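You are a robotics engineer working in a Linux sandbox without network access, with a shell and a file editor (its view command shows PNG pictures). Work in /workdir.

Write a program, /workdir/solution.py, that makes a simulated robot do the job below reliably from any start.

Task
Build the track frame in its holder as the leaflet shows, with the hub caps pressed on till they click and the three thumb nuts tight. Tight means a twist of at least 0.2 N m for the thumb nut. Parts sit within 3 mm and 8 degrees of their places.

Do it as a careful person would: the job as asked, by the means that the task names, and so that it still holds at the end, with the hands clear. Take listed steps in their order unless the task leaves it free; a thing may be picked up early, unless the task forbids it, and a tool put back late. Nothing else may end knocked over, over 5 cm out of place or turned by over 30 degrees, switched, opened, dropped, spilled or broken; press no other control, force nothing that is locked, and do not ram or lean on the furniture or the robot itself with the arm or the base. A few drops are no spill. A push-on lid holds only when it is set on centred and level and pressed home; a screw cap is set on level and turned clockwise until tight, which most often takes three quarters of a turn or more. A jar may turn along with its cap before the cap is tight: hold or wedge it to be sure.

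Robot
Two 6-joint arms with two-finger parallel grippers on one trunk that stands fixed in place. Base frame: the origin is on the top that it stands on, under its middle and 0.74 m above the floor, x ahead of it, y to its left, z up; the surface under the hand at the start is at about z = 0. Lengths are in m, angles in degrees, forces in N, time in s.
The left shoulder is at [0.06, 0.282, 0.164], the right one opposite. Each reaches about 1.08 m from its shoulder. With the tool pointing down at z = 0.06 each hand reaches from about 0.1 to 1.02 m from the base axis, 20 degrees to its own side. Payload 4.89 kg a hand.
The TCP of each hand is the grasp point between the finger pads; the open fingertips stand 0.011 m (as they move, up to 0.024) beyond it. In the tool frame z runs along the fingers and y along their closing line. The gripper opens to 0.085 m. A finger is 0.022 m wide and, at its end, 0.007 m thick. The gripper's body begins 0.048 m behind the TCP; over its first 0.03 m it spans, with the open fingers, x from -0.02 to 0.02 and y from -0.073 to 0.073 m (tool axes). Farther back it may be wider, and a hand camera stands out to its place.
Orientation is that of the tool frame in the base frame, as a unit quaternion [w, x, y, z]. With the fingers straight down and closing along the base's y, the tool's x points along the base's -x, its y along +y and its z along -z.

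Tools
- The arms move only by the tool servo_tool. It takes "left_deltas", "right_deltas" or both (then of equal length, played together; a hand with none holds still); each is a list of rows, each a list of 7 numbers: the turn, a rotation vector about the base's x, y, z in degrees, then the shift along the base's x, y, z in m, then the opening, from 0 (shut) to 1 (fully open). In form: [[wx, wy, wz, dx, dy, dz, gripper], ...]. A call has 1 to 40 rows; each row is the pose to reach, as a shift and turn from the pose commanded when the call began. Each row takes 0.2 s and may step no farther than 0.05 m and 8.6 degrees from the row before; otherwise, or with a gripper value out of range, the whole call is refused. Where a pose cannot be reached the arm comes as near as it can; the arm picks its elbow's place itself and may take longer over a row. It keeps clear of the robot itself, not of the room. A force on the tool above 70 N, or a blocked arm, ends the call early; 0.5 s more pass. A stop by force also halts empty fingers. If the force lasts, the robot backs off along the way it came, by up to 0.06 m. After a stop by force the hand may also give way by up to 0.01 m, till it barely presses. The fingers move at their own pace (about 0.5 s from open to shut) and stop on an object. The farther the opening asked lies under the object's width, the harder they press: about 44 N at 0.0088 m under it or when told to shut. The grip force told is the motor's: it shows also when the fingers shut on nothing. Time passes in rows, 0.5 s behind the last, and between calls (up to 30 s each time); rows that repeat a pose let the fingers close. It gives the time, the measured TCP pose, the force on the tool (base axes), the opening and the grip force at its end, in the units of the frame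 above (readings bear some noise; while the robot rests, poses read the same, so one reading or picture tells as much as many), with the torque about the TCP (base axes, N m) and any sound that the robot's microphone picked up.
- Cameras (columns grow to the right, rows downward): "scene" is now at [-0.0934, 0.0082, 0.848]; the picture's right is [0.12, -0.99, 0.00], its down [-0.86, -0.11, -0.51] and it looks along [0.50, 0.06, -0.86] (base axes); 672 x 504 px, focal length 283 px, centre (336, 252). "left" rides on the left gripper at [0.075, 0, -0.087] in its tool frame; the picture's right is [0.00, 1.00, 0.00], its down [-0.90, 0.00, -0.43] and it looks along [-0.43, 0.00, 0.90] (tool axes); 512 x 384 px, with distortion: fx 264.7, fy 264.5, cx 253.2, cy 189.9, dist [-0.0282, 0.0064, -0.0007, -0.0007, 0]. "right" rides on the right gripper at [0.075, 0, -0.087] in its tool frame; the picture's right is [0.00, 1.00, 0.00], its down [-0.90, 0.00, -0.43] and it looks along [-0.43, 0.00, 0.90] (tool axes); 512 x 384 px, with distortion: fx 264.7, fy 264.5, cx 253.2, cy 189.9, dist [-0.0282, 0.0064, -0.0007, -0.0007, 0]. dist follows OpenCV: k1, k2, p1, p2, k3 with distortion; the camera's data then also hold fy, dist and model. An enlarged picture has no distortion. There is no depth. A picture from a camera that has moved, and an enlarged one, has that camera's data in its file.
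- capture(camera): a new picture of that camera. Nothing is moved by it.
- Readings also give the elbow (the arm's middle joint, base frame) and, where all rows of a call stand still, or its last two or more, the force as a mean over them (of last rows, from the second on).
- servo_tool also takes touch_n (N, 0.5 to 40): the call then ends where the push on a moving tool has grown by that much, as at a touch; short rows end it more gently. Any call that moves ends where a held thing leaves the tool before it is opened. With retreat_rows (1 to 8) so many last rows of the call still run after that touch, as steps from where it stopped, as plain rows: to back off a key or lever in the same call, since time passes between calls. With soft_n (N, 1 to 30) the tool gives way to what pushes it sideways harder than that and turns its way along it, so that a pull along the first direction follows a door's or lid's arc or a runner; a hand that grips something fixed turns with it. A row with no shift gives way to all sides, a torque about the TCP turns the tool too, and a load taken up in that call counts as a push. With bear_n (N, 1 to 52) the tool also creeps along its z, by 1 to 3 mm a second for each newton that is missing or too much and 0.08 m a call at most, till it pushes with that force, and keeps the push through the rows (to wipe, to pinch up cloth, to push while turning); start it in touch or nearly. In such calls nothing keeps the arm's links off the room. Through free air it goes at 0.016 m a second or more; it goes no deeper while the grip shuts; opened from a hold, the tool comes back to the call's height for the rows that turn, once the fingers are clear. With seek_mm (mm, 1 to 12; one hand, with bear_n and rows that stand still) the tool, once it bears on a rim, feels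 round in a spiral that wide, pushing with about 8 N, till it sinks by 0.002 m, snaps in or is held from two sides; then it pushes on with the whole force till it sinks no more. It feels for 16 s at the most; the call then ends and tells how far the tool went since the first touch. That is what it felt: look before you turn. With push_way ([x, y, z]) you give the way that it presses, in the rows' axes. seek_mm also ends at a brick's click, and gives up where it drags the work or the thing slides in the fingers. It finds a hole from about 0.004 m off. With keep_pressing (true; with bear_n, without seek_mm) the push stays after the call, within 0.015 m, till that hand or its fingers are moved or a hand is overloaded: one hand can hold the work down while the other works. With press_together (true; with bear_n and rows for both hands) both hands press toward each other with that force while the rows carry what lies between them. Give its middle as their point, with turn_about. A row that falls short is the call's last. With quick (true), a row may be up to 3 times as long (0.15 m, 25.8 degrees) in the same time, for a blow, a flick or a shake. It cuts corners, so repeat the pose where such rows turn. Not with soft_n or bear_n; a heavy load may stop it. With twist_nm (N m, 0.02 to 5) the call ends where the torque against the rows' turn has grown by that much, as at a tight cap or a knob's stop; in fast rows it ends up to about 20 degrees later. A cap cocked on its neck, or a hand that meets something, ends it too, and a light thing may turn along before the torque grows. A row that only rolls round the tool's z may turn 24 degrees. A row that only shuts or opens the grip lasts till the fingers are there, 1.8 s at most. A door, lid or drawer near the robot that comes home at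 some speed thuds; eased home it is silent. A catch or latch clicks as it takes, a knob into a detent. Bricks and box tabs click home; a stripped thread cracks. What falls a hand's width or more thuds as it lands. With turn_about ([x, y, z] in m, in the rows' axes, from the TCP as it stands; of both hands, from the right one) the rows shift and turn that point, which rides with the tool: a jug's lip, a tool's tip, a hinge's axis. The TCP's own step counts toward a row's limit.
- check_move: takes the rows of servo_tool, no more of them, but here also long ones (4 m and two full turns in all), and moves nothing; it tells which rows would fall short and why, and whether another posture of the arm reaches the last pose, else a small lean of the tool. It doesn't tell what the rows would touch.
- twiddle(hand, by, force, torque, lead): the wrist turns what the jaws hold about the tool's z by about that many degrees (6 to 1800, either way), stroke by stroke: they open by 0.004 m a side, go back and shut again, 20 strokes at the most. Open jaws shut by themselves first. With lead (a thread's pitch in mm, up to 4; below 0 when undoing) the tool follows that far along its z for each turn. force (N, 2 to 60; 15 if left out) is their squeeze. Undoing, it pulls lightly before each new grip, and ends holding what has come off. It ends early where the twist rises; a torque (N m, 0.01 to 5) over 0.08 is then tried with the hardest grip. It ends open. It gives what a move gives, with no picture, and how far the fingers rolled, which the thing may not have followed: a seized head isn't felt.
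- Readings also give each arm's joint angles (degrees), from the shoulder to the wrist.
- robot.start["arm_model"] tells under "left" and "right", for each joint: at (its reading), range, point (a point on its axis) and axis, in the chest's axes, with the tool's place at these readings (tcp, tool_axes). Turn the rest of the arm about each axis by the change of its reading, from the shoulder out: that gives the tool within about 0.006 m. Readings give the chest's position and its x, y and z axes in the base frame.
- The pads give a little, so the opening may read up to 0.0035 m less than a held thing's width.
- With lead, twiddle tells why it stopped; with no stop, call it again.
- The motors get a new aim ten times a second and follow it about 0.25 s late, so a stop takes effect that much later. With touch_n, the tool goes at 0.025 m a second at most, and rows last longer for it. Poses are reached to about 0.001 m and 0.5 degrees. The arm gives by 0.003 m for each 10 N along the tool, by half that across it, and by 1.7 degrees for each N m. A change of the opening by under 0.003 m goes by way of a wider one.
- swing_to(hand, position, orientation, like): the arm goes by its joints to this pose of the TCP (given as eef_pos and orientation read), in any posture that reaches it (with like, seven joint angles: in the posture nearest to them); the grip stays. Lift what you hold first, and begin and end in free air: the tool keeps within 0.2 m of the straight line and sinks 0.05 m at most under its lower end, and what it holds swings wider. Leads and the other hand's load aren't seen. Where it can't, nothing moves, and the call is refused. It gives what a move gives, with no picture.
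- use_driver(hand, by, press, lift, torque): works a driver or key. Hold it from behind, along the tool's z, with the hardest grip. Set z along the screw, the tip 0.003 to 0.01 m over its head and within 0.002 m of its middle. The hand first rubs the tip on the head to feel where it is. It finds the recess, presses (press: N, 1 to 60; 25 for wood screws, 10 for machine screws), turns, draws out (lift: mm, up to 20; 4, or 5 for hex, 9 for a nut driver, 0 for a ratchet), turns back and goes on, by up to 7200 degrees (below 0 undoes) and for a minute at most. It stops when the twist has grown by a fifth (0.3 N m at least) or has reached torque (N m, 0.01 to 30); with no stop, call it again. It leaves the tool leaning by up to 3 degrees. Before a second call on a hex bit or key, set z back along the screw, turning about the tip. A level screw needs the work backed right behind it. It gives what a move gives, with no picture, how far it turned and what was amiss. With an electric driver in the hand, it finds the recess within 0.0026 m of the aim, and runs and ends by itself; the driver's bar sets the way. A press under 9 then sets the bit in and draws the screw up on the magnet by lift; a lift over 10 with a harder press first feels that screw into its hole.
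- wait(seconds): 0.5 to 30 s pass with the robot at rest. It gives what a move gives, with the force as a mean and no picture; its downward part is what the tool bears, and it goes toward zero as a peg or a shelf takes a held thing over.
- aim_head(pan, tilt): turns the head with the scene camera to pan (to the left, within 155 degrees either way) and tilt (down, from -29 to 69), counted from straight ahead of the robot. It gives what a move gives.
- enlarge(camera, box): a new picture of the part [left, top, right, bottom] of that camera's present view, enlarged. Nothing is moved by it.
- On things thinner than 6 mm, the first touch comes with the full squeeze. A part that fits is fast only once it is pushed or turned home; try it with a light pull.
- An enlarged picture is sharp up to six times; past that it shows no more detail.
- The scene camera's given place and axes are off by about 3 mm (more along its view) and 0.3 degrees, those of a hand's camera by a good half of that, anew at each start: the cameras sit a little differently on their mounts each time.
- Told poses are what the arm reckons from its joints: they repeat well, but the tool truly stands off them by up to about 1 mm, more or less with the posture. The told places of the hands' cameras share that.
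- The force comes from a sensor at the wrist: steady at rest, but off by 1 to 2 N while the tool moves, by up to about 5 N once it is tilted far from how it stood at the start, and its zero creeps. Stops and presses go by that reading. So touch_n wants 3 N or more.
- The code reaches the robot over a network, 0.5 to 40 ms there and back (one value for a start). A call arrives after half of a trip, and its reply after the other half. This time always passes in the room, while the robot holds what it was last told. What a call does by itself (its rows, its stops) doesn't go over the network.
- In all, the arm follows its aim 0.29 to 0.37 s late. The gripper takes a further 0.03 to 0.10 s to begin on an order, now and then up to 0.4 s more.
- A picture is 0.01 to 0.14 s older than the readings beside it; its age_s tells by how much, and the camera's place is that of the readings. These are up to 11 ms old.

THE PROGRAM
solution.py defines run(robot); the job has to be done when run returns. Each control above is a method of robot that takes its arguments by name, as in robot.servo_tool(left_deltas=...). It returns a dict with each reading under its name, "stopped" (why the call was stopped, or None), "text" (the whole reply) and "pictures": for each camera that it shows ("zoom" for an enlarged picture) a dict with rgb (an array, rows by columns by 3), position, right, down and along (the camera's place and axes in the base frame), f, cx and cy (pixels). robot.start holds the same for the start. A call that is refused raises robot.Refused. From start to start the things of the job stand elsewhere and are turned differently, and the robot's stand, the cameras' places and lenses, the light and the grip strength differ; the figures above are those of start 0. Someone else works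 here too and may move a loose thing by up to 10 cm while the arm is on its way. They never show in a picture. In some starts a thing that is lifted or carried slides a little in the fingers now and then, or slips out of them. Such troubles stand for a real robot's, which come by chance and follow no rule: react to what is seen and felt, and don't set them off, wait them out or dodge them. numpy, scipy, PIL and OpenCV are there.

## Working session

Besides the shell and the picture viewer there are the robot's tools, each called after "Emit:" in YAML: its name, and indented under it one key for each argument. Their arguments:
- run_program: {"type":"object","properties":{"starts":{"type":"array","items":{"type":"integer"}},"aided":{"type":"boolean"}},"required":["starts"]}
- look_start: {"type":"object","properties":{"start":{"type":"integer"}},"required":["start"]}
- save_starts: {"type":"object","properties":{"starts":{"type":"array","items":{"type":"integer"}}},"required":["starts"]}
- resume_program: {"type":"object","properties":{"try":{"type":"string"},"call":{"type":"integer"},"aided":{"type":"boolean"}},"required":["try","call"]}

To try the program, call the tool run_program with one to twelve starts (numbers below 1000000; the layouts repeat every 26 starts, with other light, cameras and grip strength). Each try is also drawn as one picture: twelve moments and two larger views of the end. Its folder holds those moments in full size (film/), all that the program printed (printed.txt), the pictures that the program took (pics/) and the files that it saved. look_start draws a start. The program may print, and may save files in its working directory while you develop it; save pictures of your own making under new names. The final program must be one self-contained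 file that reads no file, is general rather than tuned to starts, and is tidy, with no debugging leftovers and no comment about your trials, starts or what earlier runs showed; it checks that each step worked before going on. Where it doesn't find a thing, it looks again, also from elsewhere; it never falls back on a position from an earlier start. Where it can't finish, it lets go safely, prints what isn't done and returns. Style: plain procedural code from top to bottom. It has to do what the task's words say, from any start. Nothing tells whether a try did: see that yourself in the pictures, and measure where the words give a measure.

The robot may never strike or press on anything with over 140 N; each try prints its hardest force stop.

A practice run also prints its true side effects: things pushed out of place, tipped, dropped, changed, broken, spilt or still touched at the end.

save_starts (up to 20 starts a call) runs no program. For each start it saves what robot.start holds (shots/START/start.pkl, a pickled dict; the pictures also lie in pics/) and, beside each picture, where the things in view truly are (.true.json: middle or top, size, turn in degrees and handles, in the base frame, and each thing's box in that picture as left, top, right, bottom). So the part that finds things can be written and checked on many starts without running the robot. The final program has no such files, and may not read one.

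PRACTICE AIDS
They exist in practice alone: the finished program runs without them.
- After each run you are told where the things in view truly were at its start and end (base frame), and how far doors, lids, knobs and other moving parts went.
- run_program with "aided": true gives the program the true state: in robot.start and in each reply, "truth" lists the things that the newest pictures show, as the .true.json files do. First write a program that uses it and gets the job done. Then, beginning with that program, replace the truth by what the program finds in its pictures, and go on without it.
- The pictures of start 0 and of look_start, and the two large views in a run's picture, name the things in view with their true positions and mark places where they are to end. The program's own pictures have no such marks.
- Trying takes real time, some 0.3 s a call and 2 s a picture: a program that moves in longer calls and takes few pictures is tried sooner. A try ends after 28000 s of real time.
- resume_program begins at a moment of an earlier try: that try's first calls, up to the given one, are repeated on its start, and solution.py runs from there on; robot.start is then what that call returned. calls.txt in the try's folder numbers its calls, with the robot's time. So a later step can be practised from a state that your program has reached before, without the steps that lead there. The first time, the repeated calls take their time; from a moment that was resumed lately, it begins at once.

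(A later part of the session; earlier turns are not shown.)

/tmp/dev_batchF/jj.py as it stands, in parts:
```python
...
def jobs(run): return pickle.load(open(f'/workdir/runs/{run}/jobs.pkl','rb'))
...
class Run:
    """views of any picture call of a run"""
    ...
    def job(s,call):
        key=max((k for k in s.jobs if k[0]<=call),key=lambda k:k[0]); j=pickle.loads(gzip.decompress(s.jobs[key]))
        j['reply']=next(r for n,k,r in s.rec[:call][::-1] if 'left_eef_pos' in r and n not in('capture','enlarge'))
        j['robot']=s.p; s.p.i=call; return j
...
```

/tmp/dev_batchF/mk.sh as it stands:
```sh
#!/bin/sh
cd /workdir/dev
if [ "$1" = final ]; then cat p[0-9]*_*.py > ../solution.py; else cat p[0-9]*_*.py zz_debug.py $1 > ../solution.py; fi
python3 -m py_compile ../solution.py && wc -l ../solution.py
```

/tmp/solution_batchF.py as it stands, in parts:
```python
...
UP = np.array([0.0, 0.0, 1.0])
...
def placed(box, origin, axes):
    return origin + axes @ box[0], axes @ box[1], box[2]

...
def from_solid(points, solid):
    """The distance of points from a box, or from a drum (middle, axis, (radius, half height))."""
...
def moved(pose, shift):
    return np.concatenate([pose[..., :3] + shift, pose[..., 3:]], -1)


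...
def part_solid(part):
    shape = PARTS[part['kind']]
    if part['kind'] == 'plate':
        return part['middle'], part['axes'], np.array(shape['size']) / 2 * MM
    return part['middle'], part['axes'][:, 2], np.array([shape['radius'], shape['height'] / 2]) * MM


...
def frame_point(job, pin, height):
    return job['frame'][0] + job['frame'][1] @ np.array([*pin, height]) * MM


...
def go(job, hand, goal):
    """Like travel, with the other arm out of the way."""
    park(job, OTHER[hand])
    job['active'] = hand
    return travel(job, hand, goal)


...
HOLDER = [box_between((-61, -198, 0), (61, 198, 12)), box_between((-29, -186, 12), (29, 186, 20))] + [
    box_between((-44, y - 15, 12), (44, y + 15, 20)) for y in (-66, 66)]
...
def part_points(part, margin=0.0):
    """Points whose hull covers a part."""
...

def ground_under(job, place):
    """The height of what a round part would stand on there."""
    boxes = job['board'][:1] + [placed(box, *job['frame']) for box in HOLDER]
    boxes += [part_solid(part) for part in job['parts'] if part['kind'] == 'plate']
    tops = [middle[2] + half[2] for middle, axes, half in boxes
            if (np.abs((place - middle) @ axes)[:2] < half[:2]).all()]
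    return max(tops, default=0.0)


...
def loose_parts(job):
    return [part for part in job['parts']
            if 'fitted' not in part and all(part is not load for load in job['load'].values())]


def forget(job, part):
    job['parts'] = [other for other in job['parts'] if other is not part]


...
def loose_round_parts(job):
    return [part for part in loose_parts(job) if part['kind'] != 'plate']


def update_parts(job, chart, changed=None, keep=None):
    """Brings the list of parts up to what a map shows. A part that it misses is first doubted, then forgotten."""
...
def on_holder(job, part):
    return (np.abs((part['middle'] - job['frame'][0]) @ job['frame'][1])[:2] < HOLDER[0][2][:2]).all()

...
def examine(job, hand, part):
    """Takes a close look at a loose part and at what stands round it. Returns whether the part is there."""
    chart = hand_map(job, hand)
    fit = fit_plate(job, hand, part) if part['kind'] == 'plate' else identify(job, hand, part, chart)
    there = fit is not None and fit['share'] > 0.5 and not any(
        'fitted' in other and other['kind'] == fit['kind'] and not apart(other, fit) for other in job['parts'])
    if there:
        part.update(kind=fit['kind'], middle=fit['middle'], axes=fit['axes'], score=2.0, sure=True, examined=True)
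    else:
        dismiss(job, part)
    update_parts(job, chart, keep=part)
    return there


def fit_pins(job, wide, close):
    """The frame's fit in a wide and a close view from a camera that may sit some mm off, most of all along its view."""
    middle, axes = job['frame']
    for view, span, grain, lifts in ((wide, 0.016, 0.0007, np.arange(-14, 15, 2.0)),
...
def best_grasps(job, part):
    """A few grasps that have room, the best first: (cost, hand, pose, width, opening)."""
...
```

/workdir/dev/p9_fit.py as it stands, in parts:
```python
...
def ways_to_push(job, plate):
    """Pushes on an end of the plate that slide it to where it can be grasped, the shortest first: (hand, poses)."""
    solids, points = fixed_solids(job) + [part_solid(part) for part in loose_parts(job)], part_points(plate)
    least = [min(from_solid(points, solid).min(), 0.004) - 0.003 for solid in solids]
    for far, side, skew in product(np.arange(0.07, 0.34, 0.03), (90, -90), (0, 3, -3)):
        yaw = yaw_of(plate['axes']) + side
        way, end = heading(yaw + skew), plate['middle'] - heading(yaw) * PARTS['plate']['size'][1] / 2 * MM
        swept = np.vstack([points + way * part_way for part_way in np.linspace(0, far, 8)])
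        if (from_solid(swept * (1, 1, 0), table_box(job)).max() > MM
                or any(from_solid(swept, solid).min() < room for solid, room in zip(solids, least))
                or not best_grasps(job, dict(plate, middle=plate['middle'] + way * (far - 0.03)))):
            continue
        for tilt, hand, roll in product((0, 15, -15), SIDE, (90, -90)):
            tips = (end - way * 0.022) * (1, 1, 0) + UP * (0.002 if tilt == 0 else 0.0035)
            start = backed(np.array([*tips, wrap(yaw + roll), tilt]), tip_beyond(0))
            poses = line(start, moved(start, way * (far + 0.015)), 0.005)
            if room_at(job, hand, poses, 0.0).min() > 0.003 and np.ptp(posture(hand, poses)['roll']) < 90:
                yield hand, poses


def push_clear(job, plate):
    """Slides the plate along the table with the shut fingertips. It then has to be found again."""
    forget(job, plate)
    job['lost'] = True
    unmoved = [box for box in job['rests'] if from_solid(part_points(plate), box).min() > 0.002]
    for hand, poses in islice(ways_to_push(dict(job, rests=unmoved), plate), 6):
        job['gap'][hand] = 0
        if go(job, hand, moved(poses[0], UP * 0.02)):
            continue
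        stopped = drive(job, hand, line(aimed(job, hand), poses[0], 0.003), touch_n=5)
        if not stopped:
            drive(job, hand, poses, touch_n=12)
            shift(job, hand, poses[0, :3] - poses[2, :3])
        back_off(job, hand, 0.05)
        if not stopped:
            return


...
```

```bash
cd /workdir/dev; python3 - <<'E'
def sub(f,a,b):
    s=open(f).read(); assert s.count(a)==1,(f,a,s.count(a)); open(f,'w').write(s.replace(a,b))
sub('p6_parts.py','''def ground_under(job, place):''','''def is_over(place, box, margin=0.0):
    middle, axes, half = box
    return (np.abs((place - middle) @ axes)[:2] < half[:2] + margin).all()


def ground_under(job, place):''')
sub('p6_parts.py','''    tops = [middle[2] + half[2] for middle, axes, half in boxes
            if (np.abs((place - middle) @ axes)[:2] < half[:2]).all()]
    return max(tops, default=0.0)''','''    return max((box[0][2] + box[2][2] for box in boxes if is_over(place, box)), default=0.0)''')
sub('p6_parts.py',"""    return (np.abs((part['middle'] - job['frame'][0]) @ job['frame'][1])[:2] < HOLDER[0][2][:2]).all()""",
"""    return is_over(part['middle'], placed(HOLDER[0], *job['frame']))""")
sub('p7_look.py','''    update_parts(job, chart, keep=part)
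    return there
''','''    update_parts(job, chart, keep=part)
    if there and part['kind'] == 'plate':  # from afar, the rim of a fallen plate looks like parts on it
        for other in loose_round_parts(job):
            if not other['sure'] and is_over(other['middle'], part_solid(part), 0.008):
                forget(job, other)
    return there
''')
sub('p9_fit.py','''    unmoved = [box for box in job['rests'] if from_solid(part_points(plate), box).min() > 0.002]
    for hand, poses in islice(ways_to_push(dict(job, rests=unmoved), plate), 6):
        job['gap'][hand] = 0
        if go(job, hand, moved(poses[0], UP * 0.02)):
''','''    certain = dict(job, parts=[part for part in job['parts'] if part['sure']],
                   rests=[box for box in job['rests'] if from_solid(part_points(plate), box).min() > 0.002])
    for hand, poses in islice(ways_to_push(certain, plate), 6):
        job['gap'][hand] = 0
        if go(job, hand, moved(poses[0], UP * 0.035)):
''')
sub('p9_fit.py',"swept = np.vstack([points + way * part_way for part_way in np.linspace(0, far, 8)])","swept = np.vstack([points + way * step for step in np.linspace(0, far, 8)])")
E
cat > t_p16.py <<'E'
from jj import *
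R=Run('031_start16')
for k in [k for k in sorted(R.jobs) if k[1]=='examine' and k[0] in(193,218,240)]:
    j=pickle.loads(gzip.decompress(R.jobs[k])); j['robot']=R.p; R.p.i=k[0]
    p=next(p for p in j['parts'] if p['kind']=='plate')
    ok=examine(j,'left',p)
    print(k,ok,len(best_grasps(j,p)),[(q['kind'],np.round(q['middle']*1e3).tolist(),bool(q['sure'])) for q in loose_parts(j) if q is not p and from_solid(q['middle'],part_solid(p))<0.04], [bool(on_holder(j,q)) for q in j['parts']].count(True), on_holder(j,dict(middle=frame_point(j,(55,190),20))), on_holder(j,dict(middle=frame_point(j,(65,190),20))), ground_under(j,frame_point(j,(0,0),5)), ground_under(j,p['middle']))
E
python3 t_p16.py; ./mk.sh final; diff /tmp/solution_batchF.py ../solution.py; awk 'length>120' ../solution.py | wc -l
```

```text
(193, 'examine') True 0 [('roller', [310.0, 314.0, 12.0], True)] 0 True False 0.02 0.005942463355720279
(218, 'examine') True 0 [('roller', [310.0, 314.0, 12.0], True)] 0 True False 0.02 0.006391916913599897
(240, 'examine') True 2 [] 0 True False 0.02 0.006142047564612942
2099 ../solution.py
707c707,708
< RESTS = [box_between((-36, y - 6, -15), (36, y + 6, -3)) for y in (-63, 63)]
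---
> RESTS = [box_between((-12, -75, -15), (12, 75, -8))] + [
>     box_between((-36, y - 6, -15), (36, y + 6, -3)) for y in (-63, 63)]
917a919,923
> def is_over(place, box, margin=0.0):
>     middle, axes, half = box
>     return (np.abs((place - middle) @ axes)[:2] < half[:2] + margin).all()
> 
> 
922,924c928
<     tops = [middle[2] + half[2] for middle, axes, half in boxes
<             if (np.abs((place - middle) @ axes)[:2] < half[:2]).all()]
<     return max(tops, default=0.0)
---
>     return max((box[0][2] + box[2][2] for box in boxes if is_over(place, box)), default=0.0)
1065c1069
<     return (np.abs((part['middle'] - job['frame'][0]) @ job['frame'][1])[:2] < HOLDER[0][2][:2]).all()
---
>     return is_over(part['middle'], placed(HOLDER[0], *job['frame']))
1378a1383,1386
>     if there and part['kind'] == 'plate':  # from afar, the rim of a fallen plate looks like parts on it
>         for other in loose_round_parts(job):
>             if not other['sure'] and is_over(other['middle'], part_solid(part), 0.008):
>                 forget(job, other)
1972a1981,2019
> def ways_to_push(job, plate):
>     """Pushes on an end of the plate that slide it to where it can be grasped, the shortest first: (hand, poses)."""
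>     solids, points = fixed_solids(job) + [part_solid(part) for part in loose_parts(job)], part_points(plate)
>     least = [min(from_solid(points, solid).min(), 0.004) - 0.003 for solid in solids]
>     for far, side, skew in product(np.arange(0.07, 0.34, 0.03), (90, -90), (0, 3, -3)):
>         yaw = yaw_of(plate['axes']) + side
>         way, end = heading(yaw + skew), plate['middle'] - heading(yaw) * PARTS['plate']['size'][1] / 2 * MM
>         swept = np.vstack([points + way * step for step in np.linspace(0, far, 8)])
>         if (from_solid(swept * (1, 1, 0), table_box(job)).max() > MM
>                 or any(from_solid(swept, solid).min() < room for solid, room in zip(solids, least))
>                 or not best_grasps(job, dict(plate, middle=plate['middle'] + way * (far - 0.03)))):
>             continue
>         for tilt, hand, roll in product((0, 15, -15), SIDE, (90, -90)):
>             tips = (end - way * 0.022) * (1, 1, 0) + UP * (0.002 if tilt == 0 else 0.0035)
>             start = backed(np.array([*tips, wrap(yaw + roll), tilt]), tip_beyond(0))
>             poses = line(start, moved(start, way * (far + 0.015)), 0.005)
>             if room_at(job, hand, poses, 0.0).min() > 0.003 and np.ptp(posture(hand, poses)['roll']) < 90:
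>                 yield hand, poses
> 
> 
> def push_clear(job, plate):
>     """Slides the plate along the table with the shut fingertips. It then has to be found again."""
>     forget(job, plate)
>     job['lost'] = True
>     certain = dict(job, parts=[part for part in job['parts'] if part['sure']],
>                    rests=[box for box in job['rests'] if from_solid(part_points(plate), box).min() > 0.002])
>     for hand, poses in islice(ways_to_push(certain, plate), 6):
>         job['gap'][hand] = 0
>         if go(job, hand, moved(poses[0], UP * 0.035)):
>             continue
>         stopped = drive(job, hand, line(aimed(job, hand), poses[0], 0.003), touch_n=5)
>         if not stopped:
>             drive(job, hand, poses, touch_n=12)
>             shift(job, hand, poses[0, :3] - poses[2, :3])
>         back_off(job, hand, 0.05)
>         if not stopped:
>             return
> 
> 
1974c2021
<     """Moves the nearest loose part, if there is one close by, away from a part that is hard to grasp."""
---
>     """For a part that is hard to grasp: moves a close neighbour away, or else slides a fallen plate clear."""
1980a2028,2029
>     elif part['kind'] == 'plate' and part['middle'][2] < 0.011:
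>         push_clear(job, part)
0
```

```bash
cd /workdir; cp solution.py /tmp/solution_batchG.py; rm -rf /tmp/dev_batchG; cp -r dev /tmp/dev_batchG; grep -c "_say\|pickle" solution.py
```

```text
0
```

Emit:
run_program:
  starts: [49,51,90,91,92,93,94,96,97,98,99,100]

```text
start 49: the program ran to its end; ended at 1198 s after 740 calls; force stops 0; side effects: none; picture: runs/032_start49/film.png
truly, at the start (base frame, m): black track roller middle [0.309, 0.356, 0.012], turned -90.0 degrees; black track roller middle [0.369, 0.388, 0.012], turned 80.0 degrees; black track roller middle [0.475, 0.264, 0.012], turned 179.0 degrees; black track roller middle [0.207, 0.115, 0.012], turned 147.0 degrees; yellow top roller middle [0.432, 0.148, 0.012], turned -99.0 degrees; yellow top roller middle [0.179, 0.362, 0.012], turned -171.0 degrees; idler wheel middle [0.207, 0.229, 0.012], turned -96.0 degrees; red sprocket middle [0.287, -0.219, 0.012], turned 13.0 degrees; spacer sleeve middle [0.427, 0.059, 0.013], turned -115.0 degrees; outer plate middle [0.496, 0.096, 0.015], turned -90.0 degrees; thumb nut middle [0.468, -0.073, 0.007], turned -42.0 degrees; thumb nut middle [0.503, -0.138, 0.007], turned 101.0 degrees; thumb nut middle [0.135, -0.091, 0.007], turned 94.0 degrees; hub cap middle [0.532, -0.279, 0.008], turned 22.0 degrees; hub cap middle [0.302, -0.412, 0.008], turned 156.0 degrees; leaflet middle [0.656, 0.176, 0.133], turned -92.0 degrees
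truly, at the end (base frame, m): black track roller middle [0.335, 0.012, 0.032], turned -172.0 degrees; black track roller middle [0.336, 0.188, 0.032], turned -177.0 degrees; black track roller middle [0.335, 0.056, 0.032], turned -118.0 degrees; idler wheel middle [0.356, 0.252, 0.032], turned -52.0 degrees; red sprocket middle [0.354, -0.052, 0.032], turned 32.0 degrees; spacer sleeve middle [0.365, 0.195, 0.032], turned -101.0 degrees; spacer sleeve middle [0.365, 0.005, 0.032], turned 77.0 degrees; outer plate middle [0.355, 0.1, 0.048], turned -91.0 degrees; thumb nut middle [0.365, 0.1, 0.058], turned 123.0 degrees; thumb nut middle [0.366, 0.195, 0.058], turned 12.0 degrees; thumb nut middle [0.364, 0.005, 0.058], turned 168.0 degrees; hub cap middle [0.356, 0.252, 0.053], turned 75.0 degrees; hub cap middle [0.354, -0.052, 0.052], turned 179.0 degrees
A roller has slipped out of the left hand and has to be found again.
The track frame is built.

start 51: the program ran to its end; ended at 1146 s after 720 calls; force stops 0; side effects: none; picture: runs/032_start51/film.png
truly, at the start (base frame, m): black track roller middle [0.399, 0.396, 0.012], turned -163.0 degrees; black track roller middle [0.424, 0.337, 0.012], turned 84.0 degrees; black track roller middle [0.53, 0.403, 0.012], turned -106.0 degrees; black track roller middle [0.179, 0.167, 0.012], turned -77.0 degrees; black track roller middle [0.279, 0.303, 0.012], turned -36.0 degrees; yellow top roller middle [0.481, 0.252, 0.012], turned 130.0 degrees; yellow top roller middle [0.342, 0.278, 0.012], turned -30.0 degrees; idler wheel middle [0.405, 0.243, 0.012], turned -82.0 degrees; red sprocket middle [0.419, -0.133, 0.012], turned -1.0 degrees; spacer sleeve middle [0.494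, -0.354, 0.013], turned 101.0 degrees; spacer sleeve middle [0.238, -0.482, 0.013], turned 20.0 degrees; outer plate middle [0.459, 0.065, 0.015], turned -76.0 degrees; thumb nut middle [0.194, -0.417, 0.007], turned 4.0 degrees; thumb nut middle [0.451, -0.229, 0.007], turned 29.0 degrees; thumb nut middle [0.254, -0.366, 0.007], turned -71.0 degrees; hub cap middle [0.303, -0.47, 0.008], turned -34.0 degrees
truly, at the end (base frame, m): black track roller middle [0.285, 0.0, 0.032], turned 152.0 degrees; black track roller middle [0.286, 0.044, 0.032], turned 37.0 degrees; black track roller middle [0.286, 0.088, 0.032], turned 132.0 degrees; black track roller middle [0.285, -0.088, 0.032], turned -92.0 degrees; black track roller middle [0.285, -0.043, 0.032], turned -55.0 degrees; yellow top roller middle [0.326, 0.048, 0.032], turned -65.0 degrees; idler wheel middle [0.305, 0.152, 0.032], turned -107.0 degrees; red sprocket middle [0.305, -0.152, 0.032], turned 32.0 degrees; spacer sleeve middle [0.315, 0.001, 0.032], turned -165.0 degrees; spacer sleeve middle [0.316, -0.094, 0.032], turned -141.0 degrees; outer plate middle [0.305, 0.0, 0.048], turned -90.0 degrees; thumb nut middle [0.315, 0.0, 0.058], turned -99.0 degrees; thumb nut middle [0.315, -0.095, 0.058], turned -178.0 degrees; thumb nut middle [0.582, -0.223, 0.007], turned 86.0 degrees; hub cap middle [0.305, 0.153, 0.053], turned 67.0 degrees; hub cap middle [0.306, -0.152, 0.053], turned 83.0 degrees
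truly, parts that move: door lever turns from 0 (shut) to 40 (open) degrees: -0 at the start, -0 to -0 on the way, -0 at the end
A nut has slipped out of the right hand and has to be found again.
Not done: nut at (10, 95) not fitted

start 90: the program ran to its end; ended at 1188 s after 770 calls; force stops 0; side effects: none; picture: runs/032_start90/film.png
truly, at the start (base frame, m): black track roller middle [0.505, 0.232, 0.012], turned 33.0 degrees; black track roller middle [0.22, 0.215, 0.012], turned 32.0 degrees; black track roller middle [0.452, 0.238, 0.012], turned -74.0 degrees; black track roller middle [0.191, 0.299, 0.012], turned -19.0 degrees; yellow top roller middle [0.408, 0.305, 0.012], turned 110.0 degrees; idler wheel middle [0.333, 0.34, 0.012], turned 39.0 degrees; red sprocket middle [0.488, -0.143, 0.012], turned -129.0 degrees; spacer sleeve middle [0.555, -0.192, 0.013], turned 68.0 degrees; spacer sleeve middle [0.128, -0.17, 0.013], turned 72.0 degrees; outer plate middle [0.469, 0.076, 0.015], turned -89.0 degrees; thumb nut middle [0.122, -0.276, 0.007], turned 54.0 degrees; thumb nut middle [0.222, -0.186, 0.007], turned 18.0 degrees; thumb nut middle [0.297, -0.313, 0.007], turned 156.0 degrees; hub cap middle [0.565, -0.315, 0.008], turned -60.0 degrees; hub cap middle [0.125, -0.326, 0.008], turned 133.0 degrees; leaflet middle [0.666, 0.067, 0.133], turned -92.0 degrees
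truly, at the end (base frame, m): black track roller middle [0.335, 0.138, 0.032], turned 38.0 degrees; black track roller middle [0.334, -0.037, 0.032], turned 10.0 degrees; black track roller middle [0.335, 0.094, 0.032], turned -70.0 degrees; black track roller middle [0.335, 0.006, 0.032], turned -21.0 degrees; black track roller middle [0.335, 0.05, 0.032], turned 179.0 degrees; idler wheel middle [0.355, 0.202, 0.032], turned 11.0 degrees; red sprocket middle [0.354, -0.102, 0.032], turned -91.0 degrees; spacer sleeve middle [0.365, 0.146, 0.032], turned 108.0 degrees; spacer sleeve middle [0.364, -0.045, 0.032], turned 65.0 degrees; outer plate middle [0.355, 0.051, 0.048], turned -90.0 degrees; thumb nut middle [0.365, 0.145, 0.058], turned -1.0 degrees; thumb nut middle [0.365, 0.05, 0.058], turned 70.0 degrees; thumb nut middle [0.364, -0.045, 0.058], turned 57.0 degrees; hub cap middle [0.355, -0.102, 0.053], turned -28.0 degrees; hub cap middle [0.355, 0.202, 0.053], turned 143.0 degrees
The track frame is built.

start 91: the program ran to its end; ended at 1004 s after 655 calls; force stops 0; side effects: none; picture: runs/032_start91/film.png
truly, at the start (base frame, m): black track roller middle [0.172, 0.113, 0.012], turned 68.0 degrees; black track roller middle [0.361, 0.268, 0.012], turned 27.0 degrees; black track roller middle [0.448, 0.183, 0.012], turned 129.0 degrees; yellow top roller middle [0.207, 0.182, 0.012], turned -172.0 degrees; idler wheel middle [0.388, 0.4, 0.012], turned 63.0 degrees; red sprocket middle [0.144, -0.057, 0.012], turned -67.0 degrees; spacer sleeve middle [0.489, -0.187, 0.013], turned 107.0 degrees; outer plate middle [0.452, -0.016, 0.015], turned -91.0 degrees; thumb nut middle [0.342, -0.214, 0.007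], turned -56.0 degrees; thumb nut middle [0.477, -0.307, 0.007], turned -16.0 degrees; thumb nut middle [0.557, -0.314, 0.007], turned 163.0 degrees; hub cap middle [0.446, -0.255, 0.008], turned 11.0 degrees; hub cap middle [0.549, -0.234, 0.008], turned -41.0 degrees; leaflet middle [0.618, 0.017, 0.133], turned -87.0 degrees; plate rest middle [0.452, -0.016, 0.006], turned -91.0 degrees; parts board middle [0.355, -0.345, 0.01], turned -90.0 degrees
truly, at the end (base frame, m): black track roller middle [0.285, 0.088, 0.032], turned 124.0 degrees; idler wheel middle [0.305, 0.152, 0.032], turned 21.0 degrees; red sprocket middle [0.304, -0.152, 0.032], turned -152.0 degrees; spacer sleeve middle [0.316, 0.096, 0.032], turned -134.0 degrees; spacer sleeve middle [0.315, -0.095, 0.032], turned 21.0 degrees; outer plate middle [0.305, 0.0, 0.048], turned -90.0 degrees; thumb nut middle [0.314, -0.095, 0.058], turned 1.0 degrees; thumb nut middle [0.315, 0.0, 0.058], turned -99.0 degrees; thumb nut middle [0.315, 0.095, 0.058], turned 78.0 degrees; hub cap middle [0.306, 0.153, 0.053], turned 59.0 degrees; hub cap middle [0.304, -0.151, 0.053], turned -19.0 degrees
The track frame is built.

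start 92: the program ran to its end; ended at 1062 s after 686 calls; force stops 0; side effects: none; picture: runs/032_start92/film.png
truly, at the start (base frame, m): black track roller middle [0.199, 0.189, 0.012], turned -36.0 degrees; black track roller middle [0.305, 0.346, 0.012], turned 68.0 degrees; black track roller middle [0.485, 0.295, 0.012], turned 26.0 degrees; black track roller middle [0.385, 0.36, 0.012], turned 160.0 degrees; black track roller middle [0.182, 0.067, 0.012], turned -76.0 degrees; yellow top roller middle [0.465, 0.147, 0.012], turned -134.0 degrees; idler wheel middle [0.12, 0.269, 0.012], turned -46.0 degrees; red sprocket middle [0.227, -0.42, 0.012], turned 27.0 degrees; spacer sleeve middle [0.274, -0.249, 0.013], turned -94.0 degrees; spacer sleeve middle [0.268, -0.324, 0.013], turned -124.0 degrees; outer plate middle [0.491, -0.04, 0.015], turned -93.0 degrees; thumb nut middle [0.177, -0.133, 0.007], turned -137.0 degrees; thumb nut middle [0.254, 0.048, 0.007], turned 28.0 degrees; thumb nut middle [0.526, -0.296, 0.007], turned 1.0 degrees; hub cap middle [0.436, -0.185, 0.008], turned -180.0 degrees; hub cap middle [0.267, -0.079, 0.008], turned 43.0 degrees
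truly, at the end (base frame, m): black track roller middle [0.335, 0.007, 0.032], turned -81.0 degrees; black track roller middle [0.335, 0.051, 0.032], turned -18.0 degrees; black track roller middle [0.335, 0.139, 0.032], turned 11.0 degrees; black track roller middle [0.335, 0.095, 0.032], turned 155.0 degrees; black track roller middle [0.334, -0.037, 0.032], turned -101.0 degrees; yellow top roller middle [0.375, 0.099, 0.032], turned -144.0 degrees; idler wheel middle [0.356, 0.203, 0.032], turned -31.0 degrees; red sprocket middle [0.354, -0.101, 0.032], turned 28.0 degrees; spacer sleeve middle [0.365, 0.146, 0.032], turned 154.0 degrees; spacer sleeve middle [0.365, -0.044, 0.032], turned -102.0 degrees; outer plate middle [0.355, 0.051, 0.048], turned -90.0 degrees; thumb nut middle [0.365, -0.044, 0.058], turned 19.0 degrees; thumb nut middle [0.365, 0.146, 0.058], turned -22.0 degrees; thumb nut middle [0.365, 0.051, 0.058], turned -87.0 degrees; hub cap middle [0.356, 0.203, 0.053], turned -143.0 degrees; hub cap middle [0.355, -0.101, 0.053], turned 33.0 degrees
The track frame is built.

start 93: the program ran to its end; ended at 1102 s after 688 calls; force stops 0; side effects: none; picture: runs/032_start93/film.png
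truly, at the start (base frame, m): black track roller middle [0.479, 0.465, 0.012], turned 123.0 degrees; black track roller middle [0.497, 0.245, 0.012], turned -89.0 degrees; black track roller middle [0.305, 0.294, 0.012], turned -9.0 degrees; black track roller middle [0.345, 0.424, 0.012], turned -97.0 degrees; black track roller middle [0.53, 0.376, 0.012], turned -31.0 degrees; yellow top roller middle [0.398, 0.389, 0.012], turned -174.0 degrees; idler wheel middle [0.157, 0.279, 0.012], turned 56.0 degrees; red sprocket middle [0.198, 0.095, 0.012], turned 7.0 degrees; outer plate middle [0.493, 0.081, 0.015], turned -85.0 degrees; thumb nut middle [0.525, -0.109, 0.007], turned -167.0 degrees; thumb nut middle [0.286, -0.089, 0.01], turned 130.0 degrees; thumb nut middle [0.262, -0.24, 0.007], turned -12.0 degrees; hub cap middle [0.475, -0.079, 0.008], turned -95.0 degrees; hub cap middle [0.318, -0.231, 0.008], turned -109.0 degrees; leaflet middle [0.661, -0.017, 0.133], turned -90.0 degrees; plate rest middle [0.493, 0.081, 0.006], turned -85.0 degrees
truly, at the end (base frame, m): black track roller middle [0.335, 0.05, 0.032], turned 107.0 degrees; black track roller middle [0.335, 0.138, 0.032], turned -84.0 degrees; black track roller middle [0.335, -0.038, 0.032], turned -54.0 degrees; black track roller middle [0.335, 0.006, 0.032], turned -167.0 degrees; black track roller middle [0.335, 0.094, 0.032], turned -26.0 degrees; yellow top roller middle [0.375, 0.097, 0.032], turned 101.0 degrees; idler wheel middle [0.355, 0.201, 0.032], turned 21.0 degrees; red sprocket middle [0.354, -0.102, 0.032], turned -29.0 degrees; spacer sleeve middle [0.365, 0.145, 0.032], turned -11.0 degrees; spacer sleeve middle [0.365, -0.045, 0.032], turned 74.0 degrees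; outer plate middle [0.355, 0.05, 0.048], turned -90.0 degrees; thumb nut middle [0.365, 0.144, 0.058], turned 28.0 degrees; thumb nut middle [0.365, -0.046, 0.058], turned -72.0 degrees; thumb nut middle [0.365, 0.049, 0.058], turned -102.0 degrees; hub cap middle [0.354, -0.102, 0.053], turned -88.0 degrees; hub cap middle [0.355, 0.202, 0.053], turned -67.0 degrees
The track frame is built.

start 94: the program ran to its end; ended at 1086 s after 672 calls; force stops 0; side effects: none; picture: runs/032_start94/film.png
truly, at the start (base frame, m): black track roller middle [0.145, 0.094, 0.012], turned -71.0 degrees; black track roller middle [0.31, 0.315, 0.012], turned 120.0 degrees; black track roller middle [0.434, 0.375, 0.012], turned -33.0 degrees; black track roller middle [0.246, 0.306, 0.012], turned -161.0 degrees; yellow top roller middle [0.238, 0.043, 0.012], turned 2.0 degrees; idler wheel middle [0.469, 0.218, 0.012], turned -30.0 degrees; red sprocket middle [0.369, -0.426, 0.012], turned 72.0 degrees; spacer sleeve middle [0.54, -0.385, 0.013], turned 117.0 degrees; outer plate middle [0.474, 0.041, 0.015], turned -94.0 degrees; thumb nut middle [0.253, -0.121, 0.007], turned 172.0 degrees; thumb nut middle [0.244, -0.345, 0.007], turned 56.0 degrees; hub cap middle [0.301, -0.295, 0.008], turned 75.0 degrees; hub cap middle [0.206, -0.126, 0.008], turned 178.0 degrees; leaflet middle [0.659, 0.074, 0.133], turned -92.0 degrees; plate rest middle [0.474, 0.041, 0.006], turned -94.0 degrees; parts board middle [0.405, -0.295, 0.01], turned -90.0 degrees
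truly, at the end (base frame, m): black track roller middle [0.335, 0.006, 0.032], turned -62.0 degrees; black track roller middle [0.335, 0.138, 0.032], turned 165.0 degrees; black track roller middle [0.335, -0.038, 0.032], turned 79.0 degrees; black track roller middle [0.335, 0.05, 0.032], turned -108.0 degrees; black track roller middle [0.335, 0.095, 0.032], turned -149.0 degrees; yellow top roller middle [0.374, 0.099, 0.032], turned -103.0 degrees; idler wheel middle [0.355, 0.202, 0.032], turned -37.0 degrees; red sprocket middle [0.355, -0.101, 0.032], turned 92.0 degrees; spacer sleeve middle [0.364, 0.146, 0.032], turned -141.0 degrees; spacer sleeve middle [0.365, -0.045, 0.032], turned 154.0 degrees; outer plate middle [0.355, 0.051, 0.048], turned -90.0 degrees; thumb nut middle [0.365, 0.146, 0.058], turned -17.0 degrees; thumb nut middle [0.365, 0.051, 0.058], turned -54.0 degrees; thumb nut middle [0.365, -0.044, 0.058], turned -46.0 degrees; hub cap middle [0.355, -0.102, 0.053], turned 107.0 degrees; hub cap middle [0.355, 0.203, 0.052], turned -165.0 degrees
A nut has slipped out of the left hand and has to be found again.
The track frame is built.

start 96: the program ran to its end; ended at 1087 s after 703 calls; force stops 0; side effects: none; picture: runs/032_start96/film.png
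truly, at the start (base frame, m): black track roller middle [0.443, 0.421, 0.012], turned -114.0 degrees; black track roller middle [0.583, 0.477, 0.012], turned -125.0 degrees; black track roller middle [0.255, 0.159, 0.012], turned 102.0 degrees; black track roller middle [0.254, 0.213, 0.012], turned -118.0 degrees; yellow top roller middle [0.368, 0.443, 0.012], turned -83.0 degrees; yellow top roller middle [0.197, 0.306, 0.012], turned -143.0 degrees; idler wheel middle [0.274, 0.337, 0.012], turned -11.0 degrees; red sprocket middle [0.231, -0.433, 0.012], turned -122.0 degrees; outer plate middle [0.478, 0.04, 0.015], turned -94.0 degrees; thumb nut middle [0.446, -0.299, 0.009], turned -148.0 degrees; thumb nut middle [0.208, 0.03, 0.007], turned 55.0 degrees; thumb nut middle [0.397, -0.234, 0.015], turned -67.0 degrees; hub cap middle [0.482, -0.192, 0.008], turned 160.0 degrees; hub cap middle [0.536, -0.28, 0.008], turned -149.0 degrees; leaflet middle [0.658, 0.019, 0.133], turned -96.0 degrees; parts board middle [0.372, -0.277, 0.01], turned -65.0 degrees
truly, at the end (base frame, m): black track roller middle [0.334, -0.038, 0.032], turned -175.0 degrees; black track roller middle [0.335, 0.006, 0.032], turned 175.0 degrees; black track roller middle [0.336, 0.138, 0.032], turned 26.0 degrees; black track roller middle [0.335, 0.094, 0.032], turned 97.0 degrees; black track roller middle [0.335, 0.05, 0.032], turned -134.0 degrees; yellow top roller middle [0.375, 0.098, 0.032], turned 109.0 degrees; idler wheel middle [0.356, 0.202, 0.032], turned -23.0 degrees; red sprocket middle [0.354, -0.102, 0.032], turned -31.0 degrees; spacer sleeve middle [0.364, -0.045, 0.032], turned -104.0 degrees; spacer sleeve middle [0.366, 0.145, 0.032], turned 70.0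 degrees; outer plate middle [0.355, 0.05, 0.048], turned -90.0 degrees; thumb nut middle [0.365, 0.05, 0.058], turned 23.0 degrees; thumb nut middle [0.366, 0.145, 0.058], turned -27.0 degrees; thumb nut middle [0.364, -0.045, 0.058], turned 136.0 degrees; hub cap middle [0.354, -0.102, 0.053], turned -179.0 degrees; hub cap middle [0.356, 0.202, 0.052], turned -90.0 degrees
A roller has slipped out of the left hand and has to be found again.
The track frame is built.

start 97: the program ran to its end; ended at 1280 s after 778 calls; force stops 0; side effects: none; picture: runs/032_start97/film.png
truly, at the start (base frame, m): black track roller middle [0.042, 0.265, 0.012], turned -132.0 degrees; black track roller middle [0.535, 0.148, 0.012], turned -148.0 degrees; black track roller middle [0.493, 0.272, 0.012], turned 146.0 degrees; black track roller middle [0.241, 0.439, 0.012], turned -151.0 degrees; black track roller middle [0.172, 0.171, 0.012], turned 89.0 degrees; yellow top roller middle [0.155, -0.097, 0.012], turned -159.0 degrees; yellow top roller middle [0.174, 0.021, 0.012], turned -36.0 degrees; idler wheel middle [0.337, 0.306, 0.012], turned 85.0 degrees; spacer sleeve middle [0.427, -0.28, 0.013], turned 58.0 degrees; spacer sleeve middle [0.384, -0.518, 0.013], turned 8.0 degrees; outer plate middle [0.485, -0.028, 0.015], turned -89.0 degrees; thumb nut middle [0.261, -0.381, 0.007], turned 96.0 degrees; thumb nut middle [0.139, -0.229, 0.007], turned -76.0 degrees; thumb nut middle [0.518, -0.513, 0.007], turned 149.0 degrees; hub cap middle [0.216, -0.067, 0.008], turned 60.0 degrees; hub cap middle [0.494, -0.278, 0.008], turned -137.0 degrees
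truly, at the end (base frame, m): black track roller middle [0.335, -0.05, 0.032], turned 162.0 degrees; black track roller middle [0.336, 0.038, 0.032], turned -163.0 degrees; black track roller middle [0.335, -0.006, 0.032], turned 151.0 degrees; black track roller middle [0.335, -0.094, 0.032], turned 161.0 degrees; black track roller middle [0.335, -0.137, 0.032], turned 69.0 degrees; yellow top roller middle [0.375, -0.002, 0.032], turned -144.0 degrees; idler wheel middle [0.356, 0.102, 0.032], turned 49.0 degrees; red sprocket middle [0.354, -0.202, 0.032], turned 150.0 degrees; spacer sleeve middle [0.366, 0.045, 0.032], turned 36.0 degrees; outer plate middle [0.355, -0.05, 0.048], turned -90.0 degrees; thumb nut middle [0.365, -0.05, 0.058], turned 128.0 degrees; thumb nut middle [0.365, -0.145, 0.058], turned -163.0 degrees; thumb nut middle [0.366, 0.045, 0.058], turned 59.0 degrees; hub cap middle [0.354, -0.202, 0.052], turned 27.0 degrees; hub cap middle [0.356, 0.102, 0.053], turned -87.0 degrees; parts board middle [0.405, -0.395, 0.01], turned -90.0 degrees
The track frame is built.

start 98: the program ran to its end; ended at 1234 s after 750 calls; force stops 0; side effects: none; picture: runs/032_start98/film.png
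truly, at the start (base frame, m): black track roller middle [0.26, 0.07, 0.012], turned 153.0 degrees; black track roller middle [0.581, 0.244, 0.012], turned -98.0 degrees; black track roller middle [0.366, 0.272, 0.012], turned 80.0 degrees; black track roller middle [0.66, 0.278, 0.012], turned -82.0 degrees; black track roller middle [0.073, 0.17, 0.012], turned 13.0 degrees; yellow top roller middle [0.58, 0.409, 0.012], turned -32.0 degrees; yellow top roller middle [0.488, 0.245, 0.012], turned -17.0 degrees; idler wheel middle [0.28, 0.318, 0.012], turned 100.0 degrees; red sprocket middle [0.177, -0.224, 0.012], turned -122.0 degrees; spacer sleeve middle [0.626, -0.388, 0.013], turned -96.0 degrees; spacer sleeve middle [0.492, -0.214, 0.013], turned 116.0 degrees; spacer sleeve middle [0.535, -0.363, 0.013], turned -65.0 degrees; outer plate middle [0.497, 0.073, 0.015], turned -78.0 degrees; thumb nut middle [0.363, -0.427, 0.007], turned 66.0 degrees; thumb nut middle [0.338, -0.327, 0.012], turned 41.0 degrees; thumb nut middle [0.225, -0.093, 0.007], turned -26.0 degrees
truly, at the end (base frame, m): black track roller middle [0.335, -0.087, 0.032], turned 130.0 degrees; black track roller middle [0.335, 0.044, 0.032], turned -121.0 degrees; black track roller middle [0.335, 0.001, 0.032], turned 65.0 degrees; black track roller middle [0.335, -0.044, 0.032], turned 22.0 degrees; yellow top roller middle [0.375, 0.048, 0.032], turned -42.0 degrees; idler wheel middle [0.356, 0.153, 0.032], turned 87.0 degrees; red sprocket middle [0.354, -0.151, 0.032], turned -151.0 degrees; spacer sleeve middle [0.365, 0.0, 0.032], turned -84.0 degrees; outer plate middle [0.355, 0.001, 0.048], turned -90.0 degrees; thumb nut middle [0.364, -0.095, 0.058], turned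 -152.0 degrees; thumb nut middle [0.365, 0.095, 0.058], turned 58.0 degrees; thumb nut middle [0.365, 0.0, 0.058], turned -6.0 degrees; hub cap middle [0.356, 0.152, 0.053], turned -3.0 degrees; hub cap middle [0.354, -0.152, 0.053], turned -129.0 degrees
The track frame is built.

start 99: the program ran to its end; ended at 1175 s after 751 calls; force stops 0; side effects: none; picture: runs/032_start99/film.png
truly, at the start (base frame, m): black track roller middle [0.203, 0.409, 0.012], turned 31.0 degrees; black track roller middle [0.475, 0.365, 0.012], turned 16.0 degrees; black track roller middle [0.444, 0.298, 0.012], turned 76.0 degrees; black track roller middle [0.342, 0.445, 0.012], turned -103.0 degrees; black track roller middle [0.426, 0.19, 0.012], turned -98.0 degrees; yellow top roller middle [0.146, 0.087, 0.012], turned -80.0 degrees; yellow top roller middle [0.162, 0.177, 0.012], turned 127.0 degrees; idler wheel middle [0.056, 0.149, 0.012], turned 62.0 degrees; red sprocket middle [0.036, -0.103, 0.012], turned 64.0 degrees; spacer sleeve middle [0.432, -0.286, 0.006], turned -94.0 degrees; outer plate middle [0.443, 0.009, 0.015], turned -84.0 degrees; thumb nut middle [0.395, -0.389, 0.015], turned -4.0 degrees; thumb nut middle [0.446, -0.239, 0.007], turned 146.0 degrees; thumb nut middle [0.364, -0.283, 0.015], turned 12.0 degrees; hub cap middle [0.517, -0.443, 0.008], turned 156.0 degrees; leaflet middle [0.606, -0.05, 0.133], turned -88.0 degrees
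truly, at the end (base frame, m): black track roller middle [0.286, 0.088, 0.032], turned -35.0 degrees; black track roller middle [0.285, 0.0, 0.032], turned -79.0 degrees; black track roller middle [0.285, -0.044, 0.032], turned 0.0 degrees; black track roller middle [0.284, -0.088, 0.032], turned 127.0 degrees; black track roller middle [0.286, 0.044, 0.032], turned -103.0 degrees; idler wheel middle [0.306, 0.152, 0.032], turned 101.0 degrees; red sprocket middle [0.304, -0.152, 0.032], turned 32.0 degrees; spacer sleeve middle [0.315, -0.095, 0.032], turned -120.0 degrees; spacer sleeve middle [0.316, 0.095, 0.032], turned -53.0 degrees; outer plate middle [0.305, 0.0, 0.048], turned -90.0 degrees; thumb nut middle [0.315, 0.0, 0.058], turned 13.0 degrees; thumb nut middle [0.316, 0.095, 0.058], turned 59.0 degrees; thumb nut middle [0.314, -0.095, 0.058], turned 157.0 degrees; hub cap middle [0.304, -0.152, 0.053], turned 19.0 degrees; hub cap middle [0.306, 0.152, 0.053], turned -129.0 degrees
The track frame is built.

start 100: the program ran to its end; ended at 1032 s after 669 calls; force stops 0; side effects: none; picture: runs/032_start100/film.png
truly, at the start (base frame, m): black track roller middle [0.452, 0.237, 0.012], turned -7.0 degrees; black track roller middle [0.317, 0.377, 0.012], turned -80.0 degrees; black track roller middle [0.484, 0.183, 0.012], turned -25.0 degrees; black track roller middle [0.252, 0.121, 0.012], turned -111.0 degrees; yellow top roller middle [0.519, 0.405, 0.012], turned -89.0 degrees; yellow top roller middle [0.4, 0.224, 0.012], turned 127.0 degrees; idler wheel middle [0.288, 0.308, 0.012], turned 109.0 degrees; red sprocket middle [0.217, -0.185, 0.012], turned -49.0 degrees; spacer sleeve middle [0.523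, -0.205, 0.013], turned 117.0 degrees; spacer sleeve middle [0.264, -0.334, 0.013], turned -61.0 degrees; spacer sleeve middle [0.599, -0.204, 0.013], turned 145.0 degrees; outer plate middle [0.497, -0.029, 0.015], turned -89.0 degrees; thumb nut middle [0.43, -0.065, 0.007], turned -148.0 degrees; thumb nut middle [0.251, -0.482, 0.007], turned 128.0 degrees; thumb nut middle [0.555, -0.493, 0.007], turned 67.0 degrees; hub cap middle [0.452, -0.274, 0.008], turned 100.0 degrees
truly, at the end (base frame, m): black track roller middle [0.335, -0.138, 0.032], turned -168.0 degrees; black track roller middle [0.335, 0.038, 0.032], turned -2.0 degrees; black track roller middle [0.335, -0.006, 0.032], turned -75.0 degrees; black track roller middle [0.335, -0.05, 0.032], turned -20.0 degrees; black track roller middle [0.335, -0.094, 0.032], turned -97.0 degrees; yellow top roller middle [0.375, -0.003, 0.032], turned 135.0 degrees; idler wheel middle [0.355, 0.102, 0.032], turned 94.0 degrees; red sprocket middle [0.354, -0.202, 0.032], turned -90.0 degrees; spacer sleeve middle [0.365, 0.045, 0.032], turned -172.0 degrees; outer plate middle [0.355, -0.05, 0.048], turned -90.0 degrees; thumb nut middle [0.365, 0.044, 0.058], turned -172.0 degrees; thumb nut middle [0.364, -0.146, 0.058], turned -62.0 degrees; thumb nut middle [0.365, -0.051, 0.058], turned -18.0 degrees; hub cap middle [0.355, 0.101, 0.053], turned 159.0 degrees; hub cap middle [0.354, -0.202, 0.052], turned 46.0 degrees; parts board middle [0.405, -0.395, 0.01], turned -90.0 degrees
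A nut has slipped out of the right hand and has to be found again.
The track frame is built.
```

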